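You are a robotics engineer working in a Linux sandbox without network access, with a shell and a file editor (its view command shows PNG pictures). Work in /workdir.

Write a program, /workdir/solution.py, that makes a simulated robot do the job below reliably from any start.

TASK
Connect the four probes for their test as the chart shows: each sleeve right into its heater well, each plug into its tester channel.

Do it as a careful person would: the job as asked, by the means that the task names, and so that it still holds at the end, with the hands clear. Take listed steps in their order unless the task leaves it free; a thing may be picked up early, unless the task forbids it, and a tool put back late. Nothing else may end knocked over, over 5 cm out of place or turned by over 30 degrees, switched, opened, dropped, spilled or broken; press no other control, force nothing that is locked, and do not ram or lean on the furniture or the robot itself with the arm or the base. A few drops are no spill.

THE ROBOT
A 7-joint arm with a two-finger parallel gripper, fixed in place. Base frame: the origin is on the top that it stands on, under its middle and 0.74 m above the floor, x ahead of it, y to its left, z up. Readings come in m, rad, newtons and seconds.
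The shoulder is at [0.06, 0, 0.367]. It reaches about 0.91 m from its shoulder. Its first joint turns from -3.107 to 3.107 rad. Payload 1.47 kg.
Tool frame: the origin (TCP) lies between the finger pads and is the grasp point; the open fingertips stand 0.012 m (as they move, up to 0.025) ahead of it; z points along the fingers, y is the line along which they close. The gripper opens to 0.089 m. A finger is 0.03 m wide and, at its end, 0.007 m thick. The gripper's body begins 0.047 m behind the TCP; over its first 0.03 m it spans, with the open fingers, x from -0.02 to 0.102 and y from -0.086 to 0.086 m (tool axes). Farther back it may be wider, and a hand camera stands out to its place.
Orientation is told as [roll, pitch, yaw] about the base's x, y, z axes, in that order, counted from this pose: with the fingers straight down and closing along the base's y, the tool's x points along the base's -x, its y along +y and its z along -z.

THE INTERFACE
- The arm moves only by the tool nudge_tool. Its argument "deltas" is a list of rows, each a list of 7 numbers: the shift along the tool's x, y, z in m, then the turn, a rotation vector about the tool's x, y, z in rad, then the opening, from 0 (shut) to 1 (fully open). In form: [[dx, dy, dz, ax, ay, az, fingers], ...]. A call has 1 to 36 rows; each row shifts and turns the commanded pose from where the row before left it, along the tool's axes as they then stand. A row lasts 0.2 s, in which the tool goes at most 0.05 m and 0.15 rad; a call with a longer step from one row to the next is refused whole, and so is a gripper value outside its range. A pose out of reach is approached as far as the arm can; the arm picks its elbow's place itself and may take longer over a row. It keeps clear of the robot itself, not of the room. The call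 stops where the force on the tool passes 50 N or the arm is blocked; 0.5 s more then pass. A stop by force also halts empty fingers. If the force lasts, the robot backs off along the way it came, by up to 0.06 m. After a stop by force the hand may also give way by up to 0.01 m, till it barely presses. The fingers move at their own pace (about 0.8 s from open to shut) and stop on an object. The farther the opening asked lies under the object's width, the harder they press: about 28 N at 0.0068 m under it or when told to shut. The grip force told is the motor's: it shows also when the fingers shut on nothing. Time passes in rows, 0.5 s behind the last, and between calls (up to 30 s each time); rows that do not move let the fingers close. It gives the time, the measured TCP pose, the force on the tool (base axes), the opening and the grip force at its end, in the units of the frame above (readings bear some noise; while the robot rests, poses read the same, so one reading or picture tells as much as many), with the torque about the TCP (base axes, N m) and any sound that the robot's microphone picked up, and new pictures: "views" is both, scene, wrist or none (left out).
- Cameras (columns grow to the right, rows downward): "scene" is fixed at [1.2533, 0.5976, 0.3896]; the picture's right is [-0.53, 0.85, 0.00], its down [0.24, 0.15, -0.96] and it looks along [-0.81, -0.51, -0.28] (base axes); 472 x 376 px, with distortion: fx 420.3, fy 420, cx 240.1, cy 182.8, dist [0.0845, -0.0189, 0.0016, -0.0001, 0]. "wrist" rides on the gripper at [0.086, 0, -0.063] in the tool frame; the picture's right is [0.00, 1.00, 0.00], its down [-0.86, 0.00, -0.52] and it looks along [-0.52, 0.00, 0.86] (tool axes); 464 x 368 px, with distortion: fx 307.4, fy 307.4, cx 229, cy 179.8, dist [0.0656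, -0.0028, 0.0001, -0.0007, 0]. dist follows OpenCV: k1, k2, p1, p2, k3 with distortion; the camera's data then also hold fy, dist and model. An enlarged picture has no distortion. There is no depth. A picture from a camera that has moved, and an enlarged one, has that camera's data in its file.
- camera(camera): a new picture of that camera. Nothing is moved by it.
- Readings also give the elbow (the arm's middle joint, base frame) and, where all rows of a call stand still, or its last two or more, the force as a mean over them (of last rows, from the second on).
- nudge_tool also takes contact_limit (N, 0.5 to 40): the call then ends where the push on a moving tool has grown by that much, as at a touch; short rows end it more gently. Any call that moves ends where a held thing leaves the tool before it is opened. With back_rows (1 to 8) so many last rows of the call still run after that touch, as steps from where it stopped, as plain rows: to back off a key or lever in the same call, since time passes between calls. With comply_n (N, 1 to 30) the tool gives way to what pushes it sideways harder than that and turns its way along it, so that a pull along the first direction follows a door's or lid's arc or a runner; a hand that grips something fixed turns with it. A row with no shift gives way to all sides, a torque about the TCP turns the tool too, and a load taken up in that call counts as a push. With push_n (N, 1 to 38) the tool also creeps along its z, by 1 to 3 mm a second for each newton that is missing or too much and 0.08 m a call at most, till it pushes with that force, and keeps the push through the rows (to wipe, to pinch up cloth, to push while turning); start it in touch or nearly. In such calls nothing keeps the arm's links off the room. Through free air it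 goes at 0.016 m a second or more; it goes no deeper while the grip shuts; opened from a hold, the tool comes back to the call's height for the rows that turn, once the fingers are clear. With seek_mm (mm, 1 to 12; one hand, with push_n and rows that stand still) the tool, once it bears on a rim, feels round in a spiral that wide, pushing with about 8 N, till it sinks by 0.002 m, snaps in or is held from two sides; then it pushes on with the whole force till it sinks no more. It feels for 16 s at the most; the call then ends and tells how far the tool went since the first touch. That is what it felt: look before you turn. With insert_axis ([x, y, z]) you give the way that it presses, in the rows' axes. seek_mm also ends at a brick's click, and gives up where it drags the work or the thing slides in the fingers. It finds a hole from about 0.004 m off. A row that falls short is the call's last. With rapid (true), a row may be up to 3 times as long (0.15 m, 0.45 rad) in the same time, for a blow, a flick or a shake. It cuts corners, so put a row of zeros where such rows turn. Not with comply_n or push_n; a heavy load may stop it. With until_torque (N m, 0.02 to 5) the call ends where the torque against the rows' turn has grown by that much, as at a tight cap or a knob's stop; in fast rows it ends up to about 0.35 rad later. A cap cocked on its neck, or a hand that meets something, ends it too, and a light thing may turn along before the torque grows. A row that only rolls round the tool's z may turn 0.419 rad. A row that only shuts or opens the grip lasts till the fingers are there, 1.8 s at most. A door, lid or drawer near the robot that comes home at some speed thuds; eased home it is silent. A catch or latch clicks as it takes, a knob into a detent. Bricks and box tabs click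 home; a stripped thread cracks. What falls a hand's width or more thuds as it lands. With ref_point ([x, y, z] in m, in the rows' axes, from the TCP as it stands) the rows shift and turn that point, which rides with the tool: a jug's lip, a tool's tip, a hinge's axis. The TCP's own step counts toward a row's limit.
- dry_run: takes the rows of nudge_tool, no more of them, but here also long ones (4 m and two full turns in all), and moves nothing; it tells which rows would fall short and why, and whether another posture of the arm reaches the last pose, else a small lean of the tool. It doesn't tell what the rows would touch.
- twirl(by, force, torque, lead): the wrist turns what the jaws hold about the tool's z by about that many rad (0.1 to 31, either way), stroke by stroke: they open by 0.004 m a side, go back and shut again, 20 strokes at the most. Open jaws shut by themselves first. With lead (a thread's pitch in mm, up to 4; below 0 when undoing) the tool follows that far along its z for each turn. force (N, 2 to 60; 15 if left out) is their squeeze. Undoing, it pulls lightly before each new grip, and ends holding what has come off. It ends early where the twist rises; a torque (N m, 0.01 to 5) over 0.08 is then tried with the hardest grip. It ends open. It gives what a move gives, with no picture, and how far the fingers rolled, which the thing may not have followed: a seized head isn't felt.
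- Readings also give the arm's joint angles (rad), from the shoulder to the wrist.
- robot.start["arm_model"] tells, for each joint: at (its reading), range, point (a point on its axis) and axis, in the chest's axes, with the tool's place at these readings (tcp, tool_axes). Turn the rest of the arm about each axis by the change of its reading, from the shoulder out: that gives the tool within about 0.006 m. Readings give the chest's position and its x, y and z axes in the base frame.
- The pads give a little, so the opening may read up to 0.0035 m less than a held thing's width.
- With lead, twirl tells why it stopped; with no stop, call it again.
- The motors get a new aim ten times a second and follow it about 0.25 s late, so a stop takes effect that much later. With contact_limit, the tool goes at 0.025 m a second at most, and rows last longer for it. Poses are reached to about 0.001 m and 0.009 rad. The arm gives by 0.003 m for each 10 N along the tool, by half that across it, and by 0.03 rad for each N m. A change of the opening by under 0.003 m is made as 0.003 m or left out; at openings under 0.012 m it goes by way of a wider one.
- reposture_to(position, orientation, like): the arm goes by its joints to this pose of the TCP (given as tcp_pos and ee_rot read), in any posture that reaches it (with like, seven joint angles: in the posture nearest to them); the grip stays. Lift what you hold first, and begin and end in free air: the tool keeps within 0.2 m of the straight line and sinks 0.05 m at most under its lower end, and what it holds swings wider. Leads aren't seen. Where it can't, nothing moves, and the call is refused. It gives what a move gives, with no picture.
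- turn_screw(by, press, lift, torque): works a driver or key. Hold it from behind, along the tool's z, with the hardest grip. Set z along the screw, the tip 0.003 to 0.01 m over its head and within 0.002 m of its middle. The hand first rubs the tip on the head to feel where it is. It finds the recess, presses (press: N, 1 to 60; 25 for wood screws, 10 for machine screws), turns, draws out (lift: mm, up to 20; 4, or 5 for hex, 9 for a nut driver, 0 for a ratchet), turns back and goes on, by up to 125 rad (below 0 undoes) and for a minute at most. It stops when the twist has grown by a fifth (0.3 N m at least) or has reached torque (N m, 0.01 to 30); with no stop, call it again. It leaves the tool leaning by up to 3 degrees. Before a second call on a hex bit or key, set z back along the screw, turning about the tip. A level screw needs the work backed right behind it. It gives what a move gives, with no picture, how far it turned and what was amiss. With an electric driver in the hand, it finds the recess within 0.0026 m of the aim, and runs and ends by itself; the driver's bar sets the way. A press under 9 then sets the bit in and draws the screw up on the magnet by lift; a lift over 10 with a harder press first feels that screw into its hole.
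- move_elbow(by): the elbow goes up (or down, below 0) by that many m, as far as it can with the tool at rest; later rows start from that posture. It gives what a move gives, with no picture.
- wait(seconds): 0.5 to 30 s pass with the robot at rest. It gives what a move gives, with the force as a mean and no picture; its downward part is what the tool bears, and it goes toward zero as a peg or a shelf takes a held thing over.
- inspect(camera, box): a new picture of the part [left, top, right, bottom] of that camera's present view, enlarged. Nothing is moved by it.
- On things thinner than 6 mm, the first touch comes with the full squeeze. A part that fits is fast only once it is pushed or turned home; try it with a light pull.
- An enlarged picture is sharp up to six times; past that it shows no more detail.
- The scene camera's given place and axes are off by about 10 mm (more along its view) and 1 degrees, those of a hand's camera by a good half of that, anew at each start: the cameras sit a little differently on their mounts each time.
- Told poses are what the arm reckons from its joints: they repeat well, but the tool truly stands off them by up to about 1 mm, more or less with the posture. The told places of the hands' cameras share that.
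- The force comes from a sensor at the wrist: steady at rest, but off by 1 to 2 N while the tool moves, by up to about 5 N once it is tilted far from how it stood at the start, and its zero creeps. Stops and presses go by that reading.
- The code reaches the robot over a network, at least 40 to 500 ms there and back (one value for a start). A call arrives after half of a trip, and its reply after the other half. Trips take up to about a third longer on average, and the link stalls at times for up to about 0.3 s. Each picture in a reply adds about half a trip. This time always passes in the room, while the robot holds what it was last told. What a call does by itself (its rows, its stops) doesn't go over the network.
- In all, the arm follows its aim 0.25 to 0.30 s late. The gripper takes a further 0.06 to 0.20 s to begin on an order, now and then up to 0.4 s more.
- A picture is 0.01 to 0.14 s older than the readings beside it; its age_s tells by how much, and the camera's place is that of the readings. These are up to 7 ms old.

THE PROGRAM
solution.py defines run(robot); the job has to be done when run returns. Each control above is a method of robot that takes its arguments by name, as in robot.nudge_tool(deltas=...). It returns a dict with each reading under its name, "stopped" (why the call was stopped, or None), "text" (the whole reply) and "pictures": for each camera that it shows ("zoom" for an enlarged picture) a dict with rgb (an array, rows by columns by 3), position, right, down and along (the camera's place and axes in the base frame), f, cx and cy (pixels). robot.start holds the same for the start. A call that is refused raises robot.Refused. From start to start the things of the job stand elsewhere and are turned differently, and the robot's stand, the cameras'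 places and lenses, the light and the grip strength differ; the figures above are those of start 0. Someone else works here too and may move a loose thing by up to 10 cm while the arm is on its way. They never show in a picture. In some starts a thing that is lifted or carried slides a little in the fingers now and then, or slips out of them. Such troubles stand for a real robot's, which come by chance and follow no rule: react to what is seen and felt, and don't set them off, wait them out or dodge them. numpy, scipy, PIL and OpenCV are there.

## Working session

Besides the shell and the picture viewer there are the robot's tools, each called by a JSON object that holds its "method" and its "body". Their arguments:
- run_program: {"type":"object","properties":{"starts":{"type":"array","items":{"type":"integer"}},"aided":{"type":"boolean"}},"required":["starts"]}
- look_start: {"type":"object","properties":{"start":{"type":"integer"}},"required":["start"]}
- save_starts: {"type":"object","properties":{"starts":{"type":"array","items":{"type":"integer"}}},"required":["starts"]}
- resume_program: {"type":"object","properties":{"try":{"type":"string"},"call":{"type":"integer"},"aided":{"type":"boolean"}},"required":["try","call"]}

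Start 0 reads:
time: 0.0
tcp_pos: [0.3232, 0.4223, 0.308]
ee_rot: [0.0, 0.0, 0.0]
contact_force: [0.0, 0.0, 0.0]
torque: [0.0, 0.0, 0.0]
finger_gap: 0.0888
grip_force: 0.1
joint angles: [0.918, 0.11, 0.099, 1.965, -0.012, 1.068, -2.119]
elbow: [0.1069, 0.07, 0.653]
chest position: [-0.0001, 0.0003, 0.367]
chest axes: [[1.0, 0.0, 0.0], [0.0, 1.0, 0.0], [0.0, 0.0, 1.0]]
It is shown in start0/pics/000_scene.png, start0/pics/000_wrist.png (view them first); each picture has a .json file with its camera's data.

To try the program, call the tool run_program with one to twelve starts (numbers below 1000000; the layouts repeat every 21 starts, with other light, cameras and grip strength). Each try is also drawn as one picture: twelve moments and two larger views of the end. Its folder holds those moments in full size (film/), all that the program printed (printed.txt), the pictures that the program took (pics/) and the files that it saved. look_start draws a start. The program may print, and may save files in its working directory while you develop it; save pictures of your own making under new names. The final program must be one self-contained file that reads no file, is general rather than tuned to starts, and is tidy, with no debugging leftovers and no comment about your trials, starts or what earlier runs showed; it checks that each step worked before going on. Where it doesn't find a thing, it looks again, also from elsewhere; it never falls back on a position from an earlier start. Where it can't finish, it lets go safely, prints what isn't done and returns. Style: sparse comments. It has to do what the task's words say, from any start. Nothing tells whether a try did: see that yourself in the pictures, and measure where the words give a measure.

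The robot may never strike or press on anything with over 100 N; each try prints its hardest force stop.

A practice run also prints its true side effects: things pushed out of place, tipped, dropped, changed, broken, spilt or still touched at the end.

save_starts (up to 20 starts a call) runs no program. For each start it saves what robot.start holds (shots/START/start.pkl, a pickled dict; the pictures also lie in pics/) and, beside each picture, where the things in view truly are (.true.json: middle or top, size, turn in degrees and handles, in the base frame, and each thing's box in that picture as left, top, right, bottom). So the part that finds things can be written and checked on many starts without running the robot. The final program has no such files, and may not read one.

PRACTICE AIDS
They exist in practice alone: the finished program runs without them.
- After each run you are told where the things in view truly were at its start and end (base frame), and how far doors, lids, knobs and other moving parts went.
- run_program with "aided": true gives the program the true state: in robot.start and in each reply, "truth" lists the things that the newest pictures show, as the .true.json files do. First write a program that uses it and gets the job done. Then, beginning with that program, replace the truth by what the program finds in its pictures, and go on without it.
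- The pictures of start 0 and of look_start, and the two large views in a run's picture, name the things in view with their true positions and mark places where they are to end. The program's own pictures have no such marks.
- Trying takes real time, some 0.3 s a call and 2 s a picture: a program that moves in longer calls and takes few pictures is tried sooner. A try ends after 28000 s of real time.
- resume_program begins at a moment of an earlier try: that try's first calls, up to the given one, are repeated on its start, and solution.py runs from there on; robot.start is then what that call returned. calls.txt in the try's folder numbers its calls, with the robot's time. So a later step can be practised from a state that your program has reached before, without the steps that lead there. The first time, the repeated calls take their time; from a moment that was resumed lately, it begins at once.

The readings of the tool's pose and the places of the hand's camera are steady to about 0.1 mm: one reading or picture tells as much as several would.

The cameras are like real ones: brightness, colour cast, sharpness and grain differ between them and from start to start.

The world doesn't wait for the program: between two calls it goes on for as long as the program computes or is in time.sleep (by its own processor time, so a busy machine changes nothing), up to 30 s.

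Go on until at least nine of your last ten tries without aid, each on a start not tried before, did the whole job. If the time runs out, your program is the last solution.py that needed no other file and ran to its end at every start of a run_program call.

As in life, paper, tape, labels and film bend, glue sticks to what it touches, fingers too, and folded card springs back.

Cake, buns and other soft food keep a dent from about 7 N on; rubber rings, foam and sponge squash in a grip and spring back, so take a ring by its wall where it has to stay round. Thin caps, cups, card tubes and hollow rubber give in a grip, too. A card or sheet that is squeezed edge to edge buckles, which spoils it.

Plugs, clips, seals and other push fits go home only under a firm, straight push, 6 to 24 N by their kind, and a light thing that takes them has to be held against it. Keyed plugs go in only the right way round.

```bash
cd /workdir; ls -laR . | head -50; cat start0/pics/*.json; nproc; free -g; python3 -V; pip list 2>/dev/null
```

```text
.:
total 16
drwxr-xr-x  4 agent agent 4096 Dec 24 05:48 .
drwxr-xr-x 22 root  root  4096 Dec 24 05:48 ..
drwxr-xr-x  2 agent agent 4096 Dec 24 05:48 pics
drwxr-xr-x  3 agent agent 4096 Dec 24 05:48 start0

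./pics:
total 8
drwxr-xr-x 2 agent agent 4096 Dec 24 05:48 .
drwxr-xr-x 4 agent agent 4096 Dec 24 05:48 ..

./start0:
total 12
drwxr-xr-x 3 agent agent 4096 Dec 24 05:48 .
drwxr-xr-x 4 agent agent 4096 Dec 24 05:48 ..
drwxr-xr-x 2 agent agent 4096 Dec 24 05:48 pics

./start0/pics:
total 500
drwxr-xr-x 2 agent agent   4096 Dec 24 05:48 .
drwxr-xr-x 3 agent agent   4096 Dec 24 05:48 ..
-rw-r--r-- 1 agent agent    275 Jan  1  1970 000_scene.json
-rw-r--r-- 1 agent agent 276037 Jan  1  1970 000_scene.png
-rw-r--r-- 1 agent agent    274 Jan  1  1970 000_wrist.json
-rw-r--r-- 1 agent agent 213085 Jan  1  1970 000_wrist.png
{"position": [1.2533, 0.5976, 0.3896], "right": [-0.532, 0.8468, 0.0], "down": [0.2404, 0.151, -0.9589], "along": [-0.8119, -0.5101, -0.2839], "f": 420.3, "cx": 240.1, "cy": 182.8, "fy": 420.0, "dist": [0.0845, -0.0189, 0.0016, -0.0001, 0], "model": "radial", "age_s": 0.115}{"position": [0.2367, 0.4217, 0.3704], "right": [-0.0004, 1.0, 0.0009], "down": [0.8563, -0.0001, 0.5165], "along": [0.5165, 0.001, -0.8563], "f": 307.4, "cx": 229.0, "cy": 179.8, "fy": 307.4, "dist": [0.0656, -0.0028, 0.0001, -0.0007, 0], "model": "radial", "age_s": 0.125}2
               total        used        free      shared  buff/cache   available
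Mem:               3           0           3           0           0           3
Swap:              0           0           0
Python 3.13.15
```

View /workdir/start0/pics/000_scene.png

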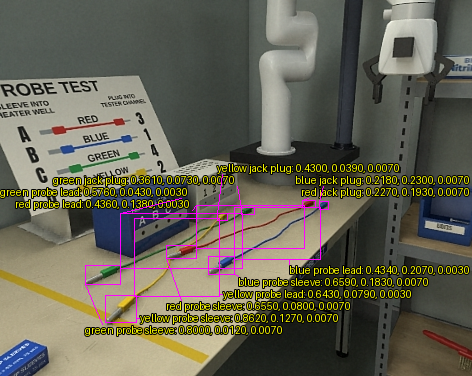

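View /workdir/start0/pics/000_wrist.png

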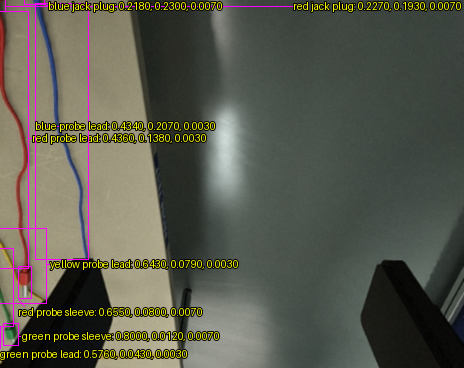

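{"method": "save_starts", "body": {"starts": [0,1,2,3,4,5,6,7,8,9,10,11,12,13,14,15,16,17,18,19]}}

```text
shots/0: start.pkl, pics/000_scene.true.json, pics/000_wrist.true.json
shots/1: start.pkl, pics/000_scene.true.json, pics/000_wrist.true.json
shots/2: start.pkl, pics/000_scene.true.json, pics/000_wrist.true.json
shots/3: start.pkl, pics/000_scene.true.json, pics/000_wrist.true.json
shots/4: start.pkl, pics/000_scene.true.json, pics/000_wrist.true.json
shots/5: start.pkl, pics/000_scene.true.json, pics/000_wrist.true.json
shots/6: start.pkl, pics/000_scene.true.json, pics/000_wrist.true.json
shots/7: start.pkl, pics/000_scene.true.json, pics/000_wrist.true.json
shots/8: start.pkl, pics/000_scene.true.json, pics/000_wrist.true.json
shots/9: start.pkl, pics/000_scene.true.json, pics/000_wrist.true.json
shots/10: start.pkl, pics/000_scene.true.json, pics/000_wrist.true.json
shots/11: start.pkl, pics/000_scene.true.json, pics/000_wrist.true.json
shots/12: start.pkl, pics/000_scene.true.json, pics/000_wrist.true.json
shots/13: start.pkl, pics/000_scene.true.json, pics/000_wrist.true.json
shots/14: start.pkl, pics/000_scene.true.json, pics/000_wrist.true.json
shots/15: start.pkl, pics/000_scene.true.json, pics/000_wrist.true.json
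shots/16: start.pkl, pics/000_scene.true.json, pics/000_wrist.true.json
shots/17: start.pkl, pics/000_scene.true.json, pics/000_wrist.true.json
shots/18: start.pkl, pics/000_scene.true.json, pics/000_wrist.true.json
shots/19: start.pkl, pics/000_scene.true.json, pics/000_wrist.true.json
```

```bash
cd /workdir; ls -R shots | head -30; python3 -c "
import numpy, scipy, cv2, PIL; print(numpy.__version__, scipy.__version__, cv2.__version__, PIL.__version__)
import importlib
for m in ['torch','sklearn','matplotlib','skimage','numba','jax','mujoco']:
    try: importlib.import_module(m); print(m,'ok')
    except Exception as e: print(m,'no')
"; which gcc g++ cc; fc-list | head
```

```text
shots:
0
1
10
11
12
13
14
15
16
17
18
19
2
3
4
5
6
7
8
9

shots/0:
pics
start.pkl

shots/0/pics:
000_scene.json
000_scene.png
000_scene.true.json
2.3.5 1.16.1 4.12.0 12.3.0
torch no
sklearn no
matplotlib no
skimage no
numba no
jax no
mujoco okwhich: no gcc in (/usr/local/sbin:/usr/local/bin:/usr/sbin:/usr/bin:/sbin:/bin)
which: no g++ in (/usr/local/sbin:/usr/local/bin:/usr/sbin:/usr/bin:/sbin:/bin)
which: no cc in (/usr/local/sbin:/usr/local/bin:/usr/sbin:/usr/bin:/sbin:/bin)
bash: fc-list: command not found
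```

```bash
cd /workdir; cat shots/0/pics/000_scene.true.json; echo; python3 -c "
import pickle
d=pickle.load(open('shots/0/start.pkl','rb'))
for k,v in d.items():
    if k=='pictures':
        for c,p in v.items(): print(c,{a:(b if a!='rgb' else b.shape) for a,b in p.items()})
    else: print(k,v)
"
python3 -c "
from PIL import Image
for j in range(0,20,6):
    ims=[Image.open(f'shots/{i}/pics/000_scene.png') for i in range(j,min(20,j+6))]
    W=max(i.width for i in ims);H=max(i.height for i in ims)
    o=Image.new('RGB',(W*3,H*2))
    for k,i in enumerate(ims): o.paste(i,(k%3*W,k//3*H))
    o.save(f'/tmp/m{j}.png'); print([i.size for i in ims])
"
```

```text
{"time_s": 0.0, "things": [{"name": "red probe lead", "centre": [0.436, 0.138, 0.003], "corners": [[0.255, 0.185, 0.007], [0.255, 0.185, 0.007], [0.618, 0.091, 0.006], [0.618, 0.091, 0.006]], "top_z": 0.007, "box": [196, 205, 304, 248]}, {"name": "red probe sleeve", "centre": [0.655, 0.08, 0.007], "size": [0.013, 0.013, 0.062], "yaw": 163.0, "tilt": 91, "foot_top_z": [0.0, 0.014], "box": [166, 245, 196, 258]}, {"name": "red jack plug", "centre": [0.227, 0.193, 0.007], "size": [0.013, 0.013, 0.044], "yaw": 141.0, "tilt": 90, "foot_top_z": [0.0, 0.013], "box": [302, 200, 315, 207]}, {"name": "blue probe lead", "centre": [0.434, 0.207, 0.003], "corners": [[0.247, 0.227, 0.007], [0.247, 0.227, 0.007], [0.621, 0.187, 0.007], [0.621, 0.187, 0.007]], "top_z": 0.007, "box": [234, 207, 320, 259]}, {"name": "blue probe sleeve", "centre": [0.659, 0.183, 0.007], "size": [0.013, 0.013, 0.062], "yaw": -6.0, "tilt": 90, "foot_top_z": [0.0, 0.013], "box": [208, 256, 234, 274]}, {"name": "blue jack plug", "centre": [0.218, 0.23, 0.007], "size": [0.013, 0.013, 0.044], "yaw": 179.0, "tilt": 90, "foot_top_z": [0.0, 0.013], "box": [319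, 201, 328, 209]}, {"name": "green probe lead", "centre": [0.576, 0.043, 0.003], "corners": [[0.39, 0.069, 0.007], [0.39, 0.069, 0.007], [0.762, 0.018, 0.007], [0.762, 0.018, 0.007]], "top_z": 0.007, "box": [120, 213, 242, 268]}, {"name": "green probe sleeve", "centre": [0.8, 0.012, 0.007], "size": [0.013, 0.013, 0.062], "yaw": -2.0, "tilt": 90, "foot_top_z": [0.0, 0.013], "box": [85, 265, 120, 284]}, {"name": "green jack plug", "centre": [0.361, 0.073, 0.007], "size": [0.013, 0.013, 0.044], "yaw": 163.0, "tilt": 90, "foot_top_z": [0.0, 0.013], "box": [241, 207, 254, 214]}, {"name": "yellow probe lead", "centre": [0.643, 0.079, 0.003], "corners": [[0.825, 0.12, 0.007], [0.458, 0.044, 0.008], [0.458, 0.044, 0.008], [0.825, 0.12, 0.007]], "top_z": 0.008, "box": [134, 218, 219, 296]}, {"name": "yellow probe sleeve", "centre": [0.862, 0.127, 0.007], "size": [0.013, 0.013, 0.062], "yaw": 10.0, "tilt": 90, "foot_top_z": [0.0, 0.013], "box": [105, 295, 136, 322]}, {"name": "yellow jack plug", "centre": [0.43, 0.039, 0.007], "size": [0.013, 0.013, 0.044], "yaw": -171.0, "tilt": 87, "foot_top_z": [-0.001, 0.014], "box": [217, 213, 227, 220]}]}
stopped None
text time: 0.0
tcp_pos: [0.3232, 0.4223, 0.308]
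ee_rot: [0.0, 0.0, 0.0]
contact_force: [0.0, 0.0, 0.0]
torque: [0.0, 0.0, 0.0]
finger_gap: 0.0888
grip_force: 0.1
joint angles: [0.918, 0.11, 0.099, 1.965, -0.012, 1.068, -2.119]
elbow: [0.1069, 0.07, 0.653]
chest position: [-0.0001, 0.0003, 0.367]
chest axes: [[1.0, 0.0, 0.0], [0.0, 1.0, 0.0], [0.0, 0.0, 1.0]]
time 0.0
tcp_pos [0.3232, 0.4223, 0.308]
ee_rot [0.0, 0.0, 0.0]
contact_force [0.0, 0.0, 0.0]
torque [0.0, 0.0, 0.0]
finger_gap 0.0888
grip_force 0.1
joint angles [0.918, 0.11, 0.099, 1.965, -0.012, 1.068, -2.119]
elbow [0.1069, 0.07, 0.653]
chest position [-0.0001, 0.0003, 0.367]
chest axes [[1.0, 0.0, 0.0], [0.0, 1.0, 0.0], [0.0, 0.0, 1.0]]
scene {'position': array([1.2533, 0.5976, 0.3896]), 'right': array([-0.532 ,  0.8468,  0.    ]), 'down': array([ 0.2404,  0.151 , -0.9589]), 'along': array([-0.8119, -0.5101, -0.2839]), 'f': 420.3, 'cx': 240.1, 'cy': 182.8, 'fy': 420.0, 'dist': array([ 0.0845, -0.0189,  0.0016, -0.0001,  0.    ]), 'model': 'radial', 'age_s': 0.115, 'rgb': (376, 472, 3)}
wrist {'position': array([0.2367, 0.4217, 0.3704]), 'right': array([-4.e-04,  1.e+00,  9.e-04]), 'down': array([ 8.563e-01, -1.000e-04,  5.165e-01]), 'along': array([ 0.5165,  0.001 , -0.8563]), 'f': 307.4, 'cx': 229.0, 'cy': 179.8, 'fy': 307.4, 'dist': array([ 0.0656, -0.0028,  0.0001, -0.0007,  0.    ]), 'model': 'radial', 'age_s': 0.125, 'rgb': (368, 464, 3)}
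arm_model {'at': [0.91822, 0.10996, 0.09879, 1.96542, -0.01222, 1.06744, -2.11883], 'range': [[-3.05433, 3.05433], [-2.02458, 2.05949], [-3.05433, 3.05433], [-0.05236, 3.15905], [-3.05433, 3.05433], [-1.65806, 3.10669], [-3.05433, 3.05433]], 'point': [[0.06, 0.0, 0.0], [0.06, 0.0, 0.0], [0.0795, 0.0255, 0.2913], [0.1069, 0.0699, 0.2855], [0.2836, 0.3573, 0.188], [0.2836, 0.3573, 0.188], [0.3232, 0.4221, 0.091]], 'axis': [[0.0, 0.0, 1.0], [-0.7945, 0.6073, 0.0], [0.0666, 0.0872, 0.994], [-0.8502, 0.5263, 0.0108], [0.4565, 0.7473, -0.4829], [-0.8534, 0.5213, 0.0001], [-0.0004, -0.0005, -1.0]], 'slides': [False, False, False, False, False, False, False], 'tcp': [0.3231, 0.4221, -0.0588], 'tool_axes': [[-1.0, 0.0004, 0.0004], [0.0004, 1.0, -0.0005], [-0.0004, -0.0005, -1.0]]}
[(472, 376), (472, 376), (472, 376), (472, 376), (472, 376), (472, 376)]
[(472, 376), (472, 376), (472, 376), (472, 376), (472, 376), (472, 376)]
[(472, 376), (472, 376), (472, 376), (472, 376), (472, 376), (472, 376)]
[(472, 376), (472, 376)]
```

View /tmp/m0.png

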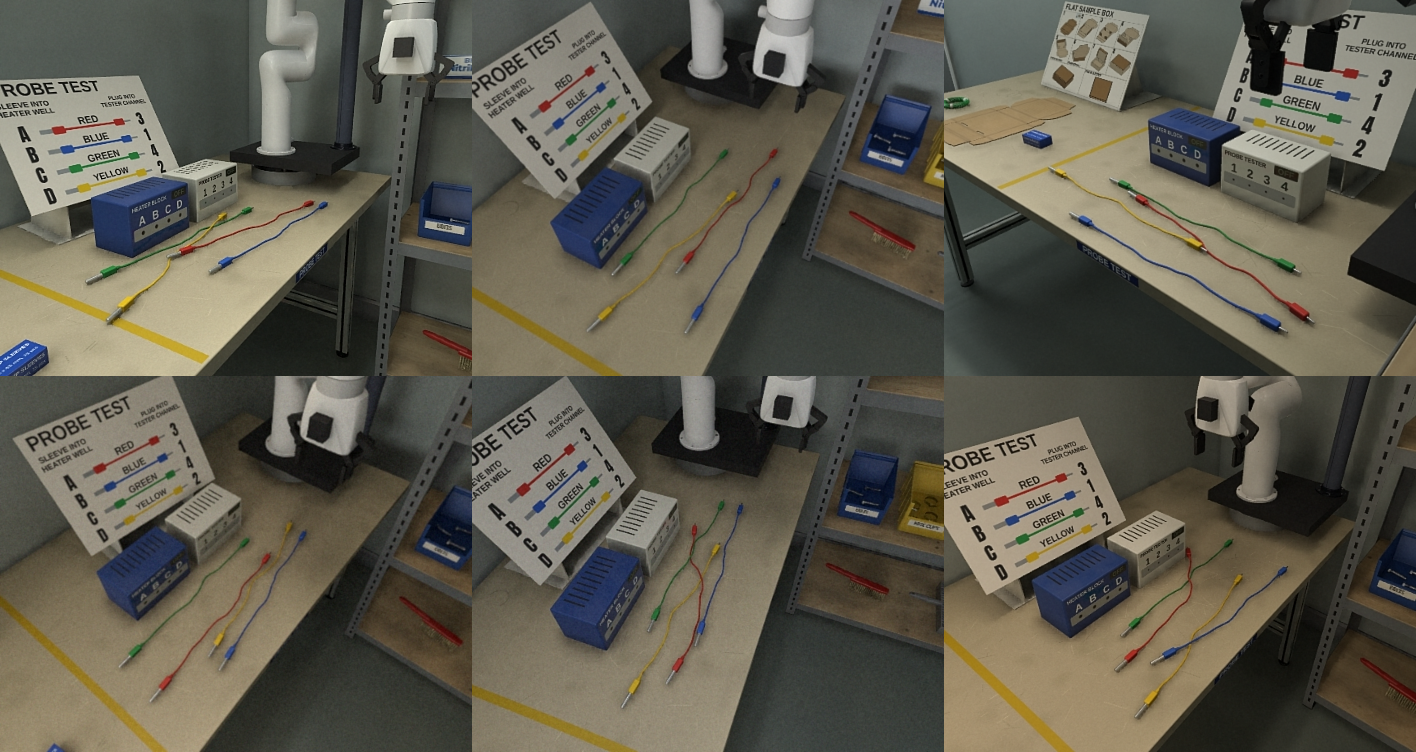

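View /tmp/m6.png

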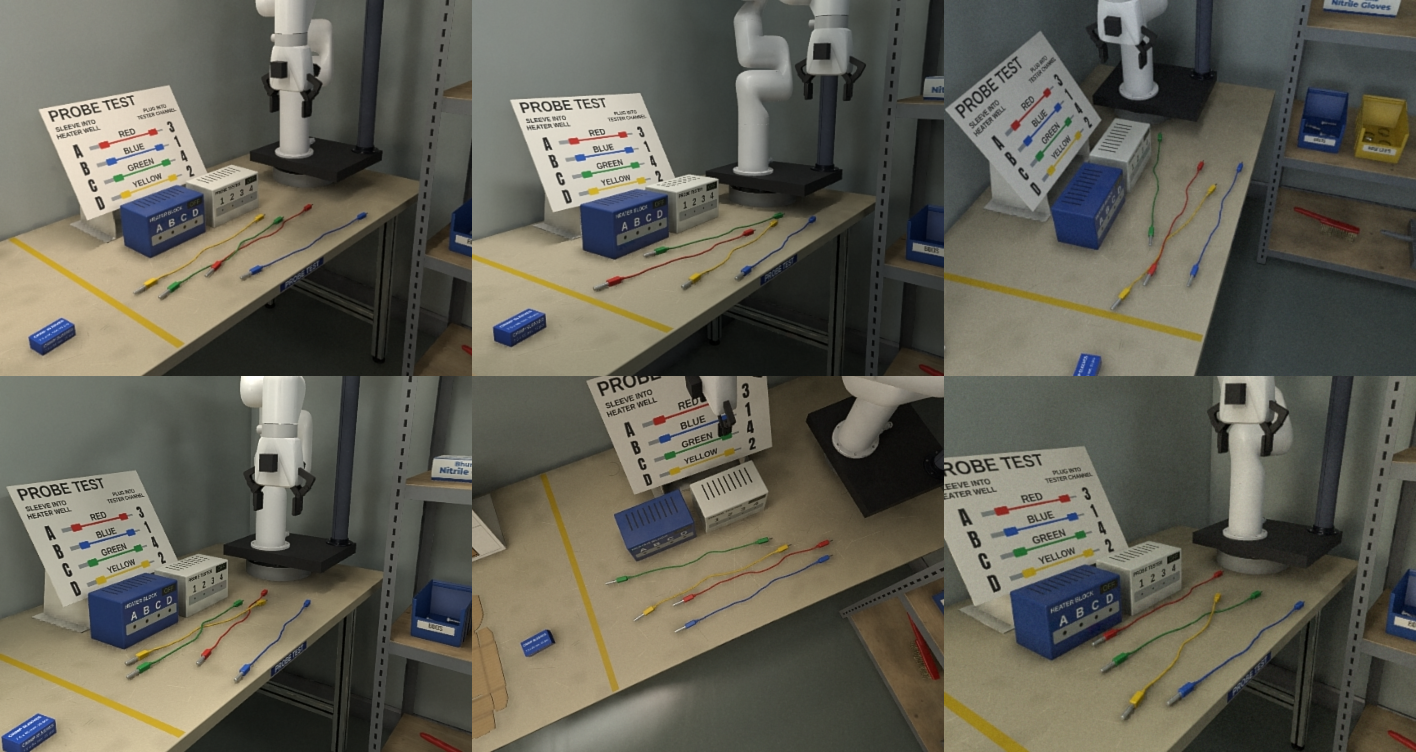

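View /tmp/m12.png

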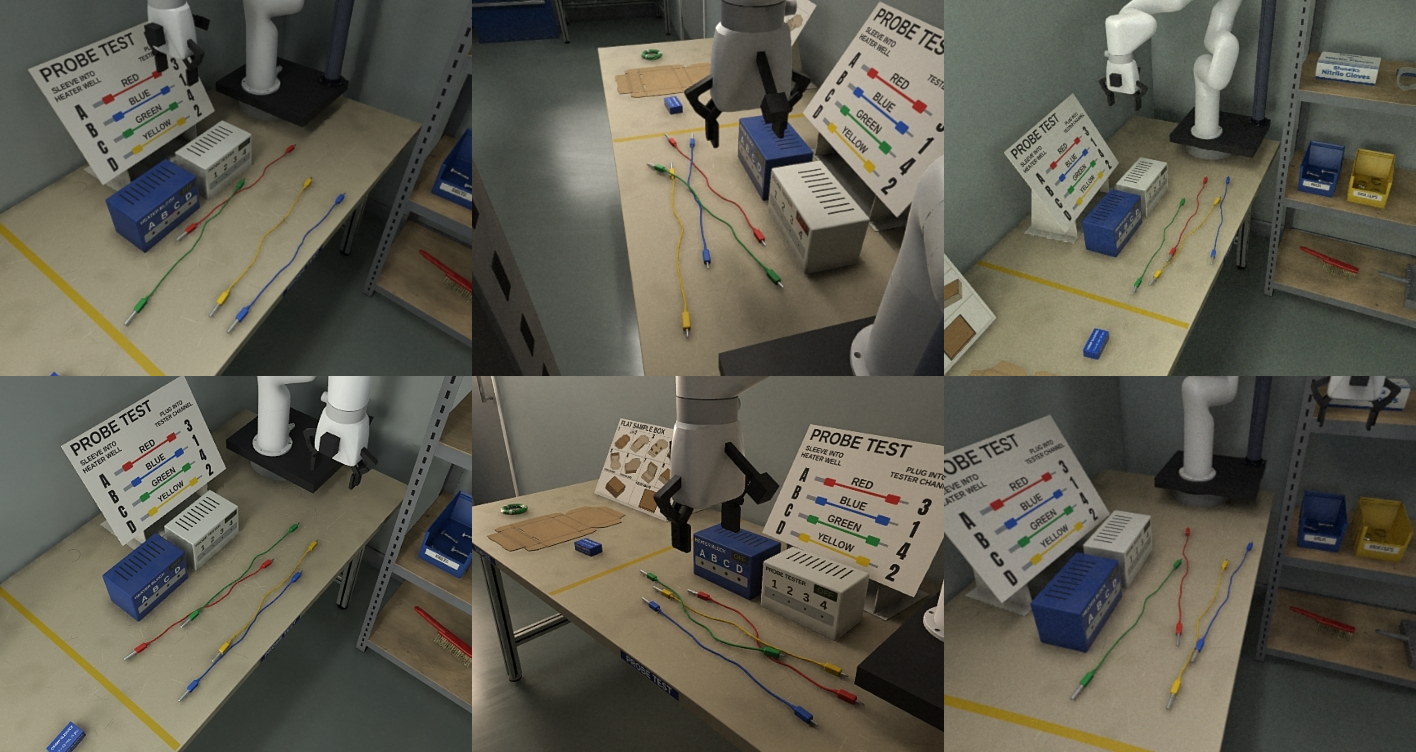

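```bash
cd /workdir; python3 -c "
import json,pickle
for i in range(20):
    d=pickle.load(open(f'shots/{i}/start.pkl','rb'))
    print(i,d['tcp_pos'],d['ee_rot'],d['chest position'],d['joint angles'],d['pictures']['scene']['position'],d['pictures']['scene']['f'],d['pictures']['wrist']['f'])
    T=json.load(open(f'shots/{i}/pics/000_scene.true.json'))['things']
    for t in T:
        if 'lead' in t['name']: continue
        print('    ',t['name'],t.get('centre'),t.get('yaw'),t.get('tilt'),t.get('foot_top_z'), t.get('size') if i<2 else '')
"
```

```text
0 [0.3232, 0.4223, 0.308] [0.0, 0.0, 0.0] [-0.0001, 0.0003, 0.367] [0.918, 0.11, 0.099, 1.965, -0.012, 1.068, -2.119] [1.2533 0.5976 0.3896] 420.3 307.4
     red probe sleeve [0.655, 0.08, 0.007] 163.0 91 [0.0, 0.014] [0.013, 0.013, 0.062]
     red jack plug [0.227, 0.193, 0.007] 141.0 90 [0.0, 0.013] [0.013, 0.013, 0.044]
     blue probe sleeve [0.659, 0.183, 0.007] -6.0 90 [0.0, 0.013] [0.013, 0.013, 0.062]
     blue jack plug [0.218, 0.23, 0.007] 179.0 90 [0.0, 0.013] [0.013, 0.013, 0.044]
     green probe sleeve [0.8, 0.012, 0.007] -2.0 90 [0.0, 0.013] [0.013, 0.013, 0.062]
     green jack plug [0.361, 0.073, 0.007] 163.0 90 [0.0, 0.013] [0.013, 0.013, 0.044]
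     yellow probe sleeve [0.862, 0.127, 0.007] 10.0 90 [0.0, 0.013] [0.013, 0.013, 0.062]
     yellow jack plug [0.43, 0.039, 0.007] -171.0 87 [-0.001, 0.014] [0.013, 0.013, 0.044]
1 [0.4064, 0.3466, 0.3285] [0.0, 0.0, 0.0] [-0.0001, -0.0001, 0.367] [0.661, 0.068, 0.127, 1.957, -0.009, 1.117, -2.349] [1.0638 0.5547 0.8273] 404.3 307.4
     red probe sleeve [0.664, 0.264, 0.007] 6.0 90 [0.0, 0.013] [0.013, 0.013, 0.062]
     red jack plug [0.223, 0.308, 0.007] 148.0 90 [0.0, 0.013] [0.013, 0.013, 0.044]
     blue probe sleeve [0.77, 0.349, 0.007] -1.0 90 [0.0, 0.013] [0.013, 0.013, 0.062]
     blue jack plug [0.327, 0.359, 0.007] -176.0 90 [0.0, 0.013] [0.013, 0.013, 0.044]
     green probe sleeve [0.734, 0.14, 0.007] -2.0 90 [0.0, 0.013] [0.013, 0.013, 0.062]
     green jack plug [0.293, 0.182, 0.007] 172.0 90 [0.0, 0.013] [0.013, 0.013, 0.044]
     yellow probe sleeve [0.858, 0.177, 0.007] -20.0 90 [0.0, 0.013] [0.013, 0.013, 0.062]
     yellow jack plug [0.426, 0.274, 0.007] 173.0 90 [0.0, 0.013] [0.013, 0.013, 0.044]
2 [0.1755, 0.3581, 0.3938] [0.0, 0.0, 0.0] [-0.0001, 0.0001, 0.367] [1.141, -0.349, 0.099, 2.197, 0.035, 1.293, -1.915] [-0.0581  0.7908  0.528 ] 480.7 307.4
     red probe sleeve [0.609, 0.195, 0.007] 4.0 90 [0.0, 0.013] 
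     red jack plug [0.172, 0.268, 0.007] 142.0 90 [0.0, 0.013] 
     blue probe sleeve [0.635, 0.325, 0.007] 2.0 90 [0.0, 0.013] 
     blue jack plug [0.192, 0.314, 0.007] -173.0 90 [0.0, 0.013] 
     green probe sleeve [0.687, 0.177, 0.007] 13.0 90 [0.0, 0.013] 
     green jack plug [0.244, 0.186, 0.007] 177.0 90 [0.0, 0.013] 
     yellow probe sleeve [0.841, 0.235, 0.007] -8.0 90 [0.0, 0.013] 
     yellow jack plug [0.399, 0.243, 0.007] -174.0 90 [0.0, 0.013] 
3 [0.4123, 0.2927, 0.3728] [0.002, 0.0, 0.0] [-0.0, 0.0, 0.3672] [0.593, -0.065, 0.096, 1.981, 0.007, 1.223, -2.454] [0.9709 0.5314 0.8469] 382.6 307.4
     red probe sleeve [0.848, 0.219, 0.007] 14.0 90 [0.0, 0.013] 
     red jack plug [0.406, 0.185, 0.007] 155.0 90 [0.0, 0.013] 
     blue probe sleeve [0.708, 0.287, 0.007] 9.0 90 [0.0, 0.013] 
     blue jack plug [0.27, 0.218, 0.007] -166.0 90 [0.0, 0.013] 
     green probe sleeve [0.838, 0.111, 0.007] 4.0 90 [0.0, 0.013] 
     green jack plug [0.395, 0.103, 0.007] 178.0 90 [0.0, 0.013] 
     yellow probe sleeve [0.698, 0.246, 0.007] 0.0 90 [0.0, 0.013] 
     yellow jack plug [0.265, 0.166, 0.007] -162.0 90 [0.0, 0.013] 
4 [0.2915, 0.2902, 0.3059] [0.0, 0.0, -0.002] [-0.0, -0.0001, 0.3668] [0.752, -0.309, 0.136, 2.416, 0.049, 1.033, -2.281] [1.0708 0.4093 0.8119] 389.0 307.4
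     red probe sleeve [0.758, 0.215, 0.007] -15.0 90 [0.0, 0.013] 
     red jack plug [0.345, 0.096, 0.007] -101.0 90 [0.0, 0.013] 
     blue probe sleeve [0.656, 0.233, 0.007] 5.0 90 [0.0, 0.013] 
     blue jack plug [0.215, 0.193, 0.007] -171.0 90 [0.0, 0.013] 
     green probe sleeve [0.661, 0.118, 0.007] -45.0 90 [0.0, 0.013] 
     green jack plug [0.22, 0.135, 0.007] -129.0 90 [0.0, 0.013] 
     yellow probe sleeve [0.832, 0.15, 0.007] -11.0 90 [0.0, 0.013] 
     yellow jack plug [0.392, 0.181, 0.007] 179.0 90 [0.0, 0.013] 
5 [0.4184, 0.0876, 0.3641] [0.002, -0.002, 0.0] [0.0002, -0.0001, 0.367] [1.511, -0.782, -0.97, 2.251, -0.627, 1.429, -2.335] [1.1177 0.5501 0.6893] 408.7 307.4
     red probe sleeve [0.734, 0.098, 0.007] 44.0 90 [0.0, 0.013] 
     red jack plug [0.335, -0.052, 0.007] 179.0 90 [0.0, 0.013] 
     blue probe sleeve [0.676, 0.152, 0.006] -17.0 87 [-0.001, 0.014] 
     blue jack plug [0.238, 0.206, 0.007] -124.0 90 [0.0, 0.013] 
     green probe sleeve [0.66, 0.037, 0.007] 6.0 90 [0.0, 0.013] 
     green jack plug [0.219, 0.015, 0.007] 178.0 90 [0.0, 0.013] 
     yellow probe sleeve [0.783, 0.202, 0.007] 1.0 90 [0.0, 0.013] 
     yellow jack plug [0.346, 0.132, 0.007] -174.0 90 [0.0, 0.013] 
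6 [0.3963, 0.2384, 0.3401] [0.0, 0.0, 0.0] [-0.0001, -0.0, 0.367] [0.744, -0.199, -0.119, 2.213, -0.026, 1.126, -2.503] [1.3586 0.9672 0.608 ] 507.9 307.4
     red probe sleeve [0.659, 0.216, 0.006] 14.0 88 [-0.001, 0.014] 
     red jack plug [0.219, 0.176, 0.007] 167.0 90 [0.0, 0.013] 
     blue probe sleeve [0.614, 0.294, 0.007] -4.0 90 [0.0, 0.013] 
     blue jack plug [0.172, 0.329, 0.007] -179.0 90 [0.0, 0.013] 
     green probe sleeve [0.782, 0.207, 0.007] 49.0 90 [0.0, 0.013] 
     green jack plug [0.344, 0.165, 0.007] 88.0 90 [0.0, 0.013] 
     yellow probe sleeve [0.806, 0.153, 0.007] -2.0 90 [0.0, 0.013] 
     yellow jack plug [0.365, 0.113, 0.007] -169.0 90 [0.0, 0.013] 
7 [0.249, 0.3177, 0.3582] [-0.002, 0.0, 0.001] [0.0001, 0.0, 0.3671] [0.888, -0.36, 0.129, 2.306, 0.047, 1.194, -2.15] [1.418  0.8293 0.4256] 507.9 307.4
     red probe sleeve [0.772, 0.096, 0.007] 4.0 90 [0.0, 0.013] 
     red jack plug [0.333, 0.16, 0.007] 146.0 90 [0.0, 0.013] 
     blue probe sleeve [0.574, 0.289, 0.007] 6.0 90 [0.0, 0.013] 
     blue jack plug [0.133, 0.243, 0.007] -169.0 90 [0.0, 0.013] 
     green probe sleeve [0.588, 0.057, 0.007] -9.0 90 [0.0, 0.013] 
     green jack plug [0.155, 0.151, 0.007] 165.0 90 [0.0, 0.013] 
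     yellow probe sleeve [0.668, 0.225, 0.007] 0.0 90 [0.0, 0.013] 
     yellow jack plug [0.228, 0.174, 0.007] -168.0 90 [0.0, 0.013] 
8 [0.3813, 0.0885, 0.3741] [0.0, 0.0, 0.0] [-0.0001, -0.0, 0.367] [1.229, -0.717, -0.735, 2.344, -0.464, 1.391, -2.424] [1.4199 0.5321 0.9395] 507.9 307.4
     red probe sleeve [0.707, 0.252, 0.008] 74.0 88 [-0.001, 0.016] 
     red jack plug [0.265, 0.265, 0.007] 102.0 90 [0.0, 0.013] 
     blue probe sleeve [0.682, 0.348, 0.007] -4.0 90 [0.0, 0.013] 
     blue jack plug [0.24, 0.378, 0.007] -178.0 90 [0.0, 0.013] 
     green probe sleeve [0.588, 0.215, 0.007] 18.0 90 [0.0, 0.013] 
     green jack plug [0.16, 0.102, 0.007] -168.0 90 [0.0, 0.013] 
     yellow probe sleeve [0.789, 0.211, 0.007] -26.0 90 [0.0, 0.013] 
     yellow jack plug [0.36, 0.323, 0.007] 170.0 90 [0.0, 0.013] 
     test chart [0.449, -0.151, 0.173] -180.0 0 [0.0, 0.346] 
9 [0.4721, 0.2505, 0.3174] [0.002, 0.0, 0.0] [-0.0002, -0.0002, 0.3672] [0.353, 0.052, 0.195, 2.011, -0.01, 1.08, -2.588] [1.4557 0.8016 0.5204] 507.9 307.4
     red probe sleeve [0.652, 0.179, 0.007] 27.0 90 [0.0, 0.013] 
     red jack plug [0.221, 0.079, 0.007] 173.0 90 [0.0, 0.013] 
     blue probe sleeve [0.664, 0.286, 0.007] 9.0 90 [0.0, 0.013] 
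     blue jack plug [0.226, 0.221, 0.007] -166.0 90 [0.0, 0.013] 
     green probe sleeve [0.773, 0.104, 0.007] 45.0 90 [0.0, 0.013] 
     green jack plug [0.336, 0.065, 0.007] 95.0 90 [0.0, 0.013] 
     yellow probe sleeve [0.734, 0.062, 0.007] -5.0 90 [0.0, 0.013] 
     yellow jack plug [0.296, 0.116, 0.007] 174.0 88 [-0.001, 0.014] 
10 [0.4573, -0.0698, 0.3377] [0.0, 0.0, 0.002] [0.0, 0.0001, 0.3671] [-1.716, -0.929, 1.159, 2.178, 0.826, 1.492, 2.279] [0.6716 0.4298 1.0116] 361.1 307.4
     red probe sleeve [0.684, 0.215, 0.007] 14.0 90 [0.0, 0.013] 
     red jack plug [0.241, 0.224, 0.007] 151.0 90 [0.0, 0.013] 
     blue probe sleeve [0.706, 0.283, 0.007] 3.0 90 [0.0, 0.013] 
     blue jack plug [0.263, 0.264, 0.007] -172.0 90 [0.0, 0.013] 
     green probe sleeve [0.835, 0.086, 0.007] -4.0 90 [0.0, 0.013] 
     green jack plug [0.396, 0.146, 0.007] 169.0 90 [0.0, 0.013] 
     yellow probe sleeve [0.797, 0.205, 0.007] 12.0 90 [0.0, 0.013] 
     yellow jack plug [0.354, 0.189, 0.007] 146.0 90 [0.0, 0.013] 
     test chart [0.48, -0.187, 0.173] 177.0 0 [0.0, 0.346] 
11 [0.3433, 0.137, 0.3724] [0.0, 0.0, 0.0] [-0.0001, 0.0001, 0.367] [1.005, -0.63, -0.44, 2.414, -0.262, 1.321, -2.433] [1.1473 0.5816 0.4559] 435.3 307.4
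     red probe sleeve [0.604, -0.021, 0.007] 12.0 90 [0.0, 0.013] 
     red jack plug [0.161, -0.019, 0.007] 154.0 90 [0.0, 0.013] 
     blue probe sleeve [0.657, 0.211, 0.007] -3.0 90 [0.0, 0.013] 
     blue jack plug [0.215, 0.24, 0.007] -178.0 90 [0.0, 0.013] 
     green probe sleeve [0.657, 0.059, 0.007] -4.0 90 [0.0, 0.013] 
     green jack plug [0.222, 0.13, 0.007] 160.0 90 [0.0, 0.013] 
     yellow probe sleeve [0.725, 0.167, 0.007] 10.0 90 [0.0, 0.013] 
     yellow jack plug [0.296, 0.06, 0.007] -158.0 88 [0.0, 0.014] 
12 [0.4586, 0.0566, 0.3291] [-0.004, 0.002, -0.002] [-0.0002, -0.0001, 0.3669] [0.962, -0.307, -0.752, 2.26, -0.234, 1.122, -2.803] [1.0078 0.7128 0.7716] 398.2 307.4
     red probe sleeve [0.612, 0.188, 0.007] 9.0 90 [0.0, 0.013] 
     red jack plug [0.17, 0.205, 0.007] 145.0 90 [0.0, 0.013] 
     blue probe sleeve [0.711, 0.432, 0.007] 1.0 90 [0.0, 0.013] 
     blue jack plug [0.268, 0.427, 0.007] -174.0 90 [0.0, 0.013] 
     green probe sleeve [0.827, 0.255, 0.007] 22.0 90 [0.0, 0.013] 
     green jack plug [0.389, 0.184, 0.007] -168.0 88 [0.0, 0.014] 
     yellow probe sleeve [0.709, 0.379, 0.007] 0.0 90 [0.0, 0.013] 
     yellow jack plug [0.269, 0.327, 0.007] -168.0 90 [0.0, 0.013] 
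     test chart [0.463, -0.123, 0.173] -179.0 0 [0.0, 0.346] 
13 [0.3361, 0.1207, 0.3069] [-0.002, 0.002, -0.002] [-0.0, 0.0001, 0.3671] [1.023, -0.668, -0.539, 2.604, -0.354, 1.161, -2.409] [-0.1656  0.3116  0.619 ] 423.0 307.4
     red probe sleeve [0.837, 0.16, 0.007] 24.0 90 [0.0, 0.013] 
     red jack plug [0.41, 0.052, 0.007] 166.0 90 [0.0, 0.013] 
     blue probe sleeve [0.819, 0.101, 0.006] -13.0 88 [-0.001, 0.014] 
     blue jack plug [0.383, 0.171, 0.007] 162.0 90 [0.0, 0.013] 
     green probe sleeve [0.715, 0.219, 0.009] 15.0 81 [-0.003, 0.02] 
     green jack plug [0.304, 0.061, 0.007] 170.0 90 [0.0, 0.013] 
     yellow probe sleeve [0.693, 0.181, 0.007] 143.0 90 [0.0, 0.013] 
     yellow jack plug [0.254, 0.238, 0.007] 179.0 90 [0.0, 0.013] 
14 [0.4241, -0.1642, 0.3551] [0.0, 0.0, 0.0] [0.0003, -0.0, 0.367] [-0.824, -0.271, 0.365, 2.222, 0.103, 1.176, 2.628] [1.7792 0.5932 1.0763] 507.9 307.4
     red probe sleeve [0.697, 0.11, 0.007] 14.0 90 [0.0, 0.013] 
     red jack plug [0.256, 0.068, 0.007] 160.0 90 [0.0, 0.013] 
     blue probe sleeve [0.66, 0.235, 0.007] 12.0 90 [0.0, 0.013] 
     blue jack plug [0.225, 0.147, 0.007] -165.0 90 [0.0, 0.013] 
     green probe sleeve [0.858, 0.068, 0.007] 7.0 90 [0.0, 0.013] 
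     green jack plug [0.416, 0.039, 0.007] -179.0 90 [0.0, 0.013] 
     yellow probe sleeve [0.807, 0.105, 0.007] -13.0 90 [0.0, 0.013] 
     yellow jack plug [0.366, 0.155, 0.007] 179.0 90 [0.0, 0.013] 
     test chart [0.6, -0.305, 0.173] -175.0 0 [0.0, 0.346] 
15 [0.3644, 0.39, 0.3992] [-0.002, 0.002, -0.002] [-0.0, -0.0001, 0.367] [0.787, 0.054, 0.126, 1.77, -0.007, 1.319, -2.227] [1.1431 0.7812 1.1326] 507.9 307.4
     red probe sleeve [0.831, 0.165, 0.007] 2.0 90 [0.0, 0.013] 
     red jack plug [0.395, 0.247, 0.007] 113.0 90 [0.0, 0.013] 
     blue probe sleeve [0.823, 0.338, 0.007] 0.0 90 [0.0, 0.013] 
     blue jack plug [0.38, 0.339, 0.007] -175.0 90 [0.0, 0.013] 
     green probe sleeve [0.676, 0.204, 0.006] -1.0 88 [-0.001, 0.014] 
     green jack plug [0.234, 0.224, 0.007] 140.0 90 [0.0, 0.013] 
     yellow probe sleeve [0.698, 0.33, 0.007] -4.0 90 [0.0, 0.013] 
     yellow jack plug [0.256, 0.308, 0.007] -171.0 90 [0.0, 0.013] 
16 [0.3252, 0.3466, 0.304] [0.0, 0.0, 0.0] [-0.0001, -0.0, 0.3671] [0.805, -0.084, 0.112, 2.203, 0.01, 1.023, -2.232] [-0.0881  0.7605  0.5394] 452.6 307.4
     red probe sleeve [0.576, 0.123, 0.007] 4.0 90 [0.0, 0.013] 
     red jack plug [0.153, 0.182, 0.007] 147.0 90 [0.0, 0.013] 
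     blue probe sleeve [0.623, 0.228, 0.007] -5.0 90 [0.0, 0.013] 
     blue jack plug [0.181, 0.268, 0.007] -180.0 90 [0.0, 0.013] 
     green probe sleeve [0.735, 0.145, 0.007] -31.0 90 [0.0, 0.013] 
     green jack plug [0.31, 0.178, 0.009] -105.0 86 [0.001, 0.018] 
     yellow probe sleeve [0.645, 0.175, 0.007] -123.0 90 [0.0, 0.013] 
     yellow jack plug [0.205, 0.138, 0.007] -119.0 90 [0.0, 0.013] 
17 [0.3575, 0.3969, 0.3938] [0.0, 0.0, 0.0] [0.0001, 0.0, 0.3669] [0.808, 0.058, 0.124, 1.782, -0.007, 1.302, -2.21] [1.2927 0.2942 0.6478] 391.3 307.4
     red probe sleeve [0.714, 0.126, 0.007] 25.0 90 [0.0, 0.013] 
     red jack plug [0.282, 0.029, 0.007] 167.0 90 [0.0, 0.013] 
     blue probe sleeve [0.748, 0.177, 0.007] 6.0 90 [0.0, 0.013] 
     blue jack plug [0.308, 0.229, 0.007] 179.0 90 [0.0, 0.013] 
     green probe sleeve [0.893, -0.014, 0.007] -5.0 90 [0.0, 0.013] 
     green jack plug [0.455, 0.049, 0.007] 169.0 90 [0.0, 0.013] 
     yellow probe sleeve [0.864, 0.159, 0.007] -9.0 90 [0.0, 0.013] 
     yellow jack plug [0.421, 0.175, 0.007] -176.0 90 [0.0, 0.013] 
18 [0.1755, 0.4417, 0.301] [0.0, 0.0, 0.0] [-0.0, 0.0001, 0.3671] [1.187, -0.016, 0.127, 2.136, 0.002, 1.019, -1.829] [1.0611 0.474  0.8501] 392.6 307.4
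     red probe sleeve [0.777, 0.134, 0.007] 23.0 90 [0.0, 0.013] 
     red jack plug [0.352, 0.257, 0.007] 163.0 90 [0.0, 0.013] 
     blue probe sleeve [0.734, 0.383, 0.007] 2.0 90 [0.0, 0.013] 
     blue jack plug [0.291, 0.372, 0.007] -173.0 90 [0.0, 0.013] 
     green probe sleeve [0.619, 0.222, 0.007] 4.0 90 [0.0, 0.013] 
     green jack plug [0.179, 0.204, 0.007] -172.0 90 [0.0, 0.013] 
     yellow probe sleeve [0.774, 0.232, 0.007] -16.0 90 [0.0, 0.013] 
     yellow jack plug [0.336, 0.3, 0.007] 177.0 90 [0.0, 0.013] 
19 [0.4529, -0.0959, 0.3263] [0.0, 0.0, 0.002] [0.0001, 0.0001, 0.3671] [-1.789, -0.941, 1.182, 2.197, 0.85, 1.473, 2.204] [1.062  0.3937 0.8493] 395.8 307.4
     red probe sleeve [0.874, 0.056, 0.007] 1.0 90 [0.0, 0.013] 
     red jack plug [0.436, 0.119, 0.007] 144.0 90 [0.0, 0.013] 
     blue probe sleeve [0.674, 0.279, 0.007] 12.0 90 [0.0, 0.013] 
     blue jack plug [0.241, 0.188, 0.007] -163.0 90 [0.0, 0.013] 
     green probe sleeve [0.692, 0.175, 0.007] 8.0 90 [0.0, 0.013] 
     green jack plug [0.253, 0.119, 0.007] -172.0 90 [0.0, 0.013] 
     yellow probe sleeve [0.772, 0.041, 0.007] -18.0 90 [0.0, 0.013] 
     yellow jack plug [0.336, 0.119, 0.007] 171.0 90 [0.0, 0.013] 
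     test chart [0.572, -0.254, 0.173] -178.0 0 [0.0, 0.346] 
```

{"method": "look_start", "body": {"start": 2}}

```text
time: 0.0
tcp_pos: [0.1755, 0.3581, 0.3938]
ee_rot: [0.0, 0.0, 0.0]
contact_force: [0.0, 0.0, 0.0]
torque: [0.0, 0.0, 0.0]
finger_gap: 0.0889
grip_force: 0.0
joint angles: [1.141, -0.349, 0.099, 2.197, 0.035, 1.293, -1.915]
elbow: [0.0341, -0.044, 0.66]
chest position: [-0.0001, 0.0001, 0.367]
chest axes: [[1.0, 0.0, 0.0], [0.0, 1.0, 0.0], [0.0, 0.0, 1.0]]
pictures: runs/002_start2/pics/000_scene.png, runs/002_start2/pics/000_wrist.png
```

View /workdir/runs/002_start2/pics/000_scene.png

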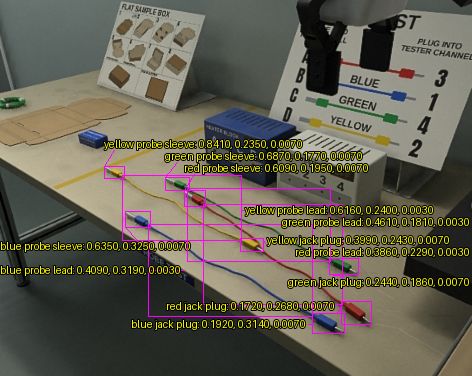

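{"method": "save_starts", "body": {"starts": [20,21,22,23,42,43,44,100,1000,55555]}}

```text
shots/20: start.pkl, pics/000_scene.true.json, pics/000_wrist.true.json
shots/21: start.pkl, pics/000_scene.true.json, pics/000_wrist.true.json
shots/22: start.pkl, pics/000_scene.true.json, pics/000_wrist.true.json
shots/23: start.pkl, pics/000_scene.true.json, pics/000_wrist.true.json
shots/42: start.pkl, pics/000_scene.true.json, pics/000_wrist.true.json
shots/43: start.pkl, pics/000_scene.true.json, pics/000_wrist.true.json
shots/44: start.pkl, pics/000_scene.true.json, pics/000_wrist.true.json
shots/100: start.pkl, pics/000_scene.true.json, pics/000_wrist.true.json
shots/1000: start.pkl, pics/000_scene.true.json, pics/000_wrist.true.json
shots/55555: start.pkl, pics/000_scene.true.json, pics/000_wrist.true.json
```

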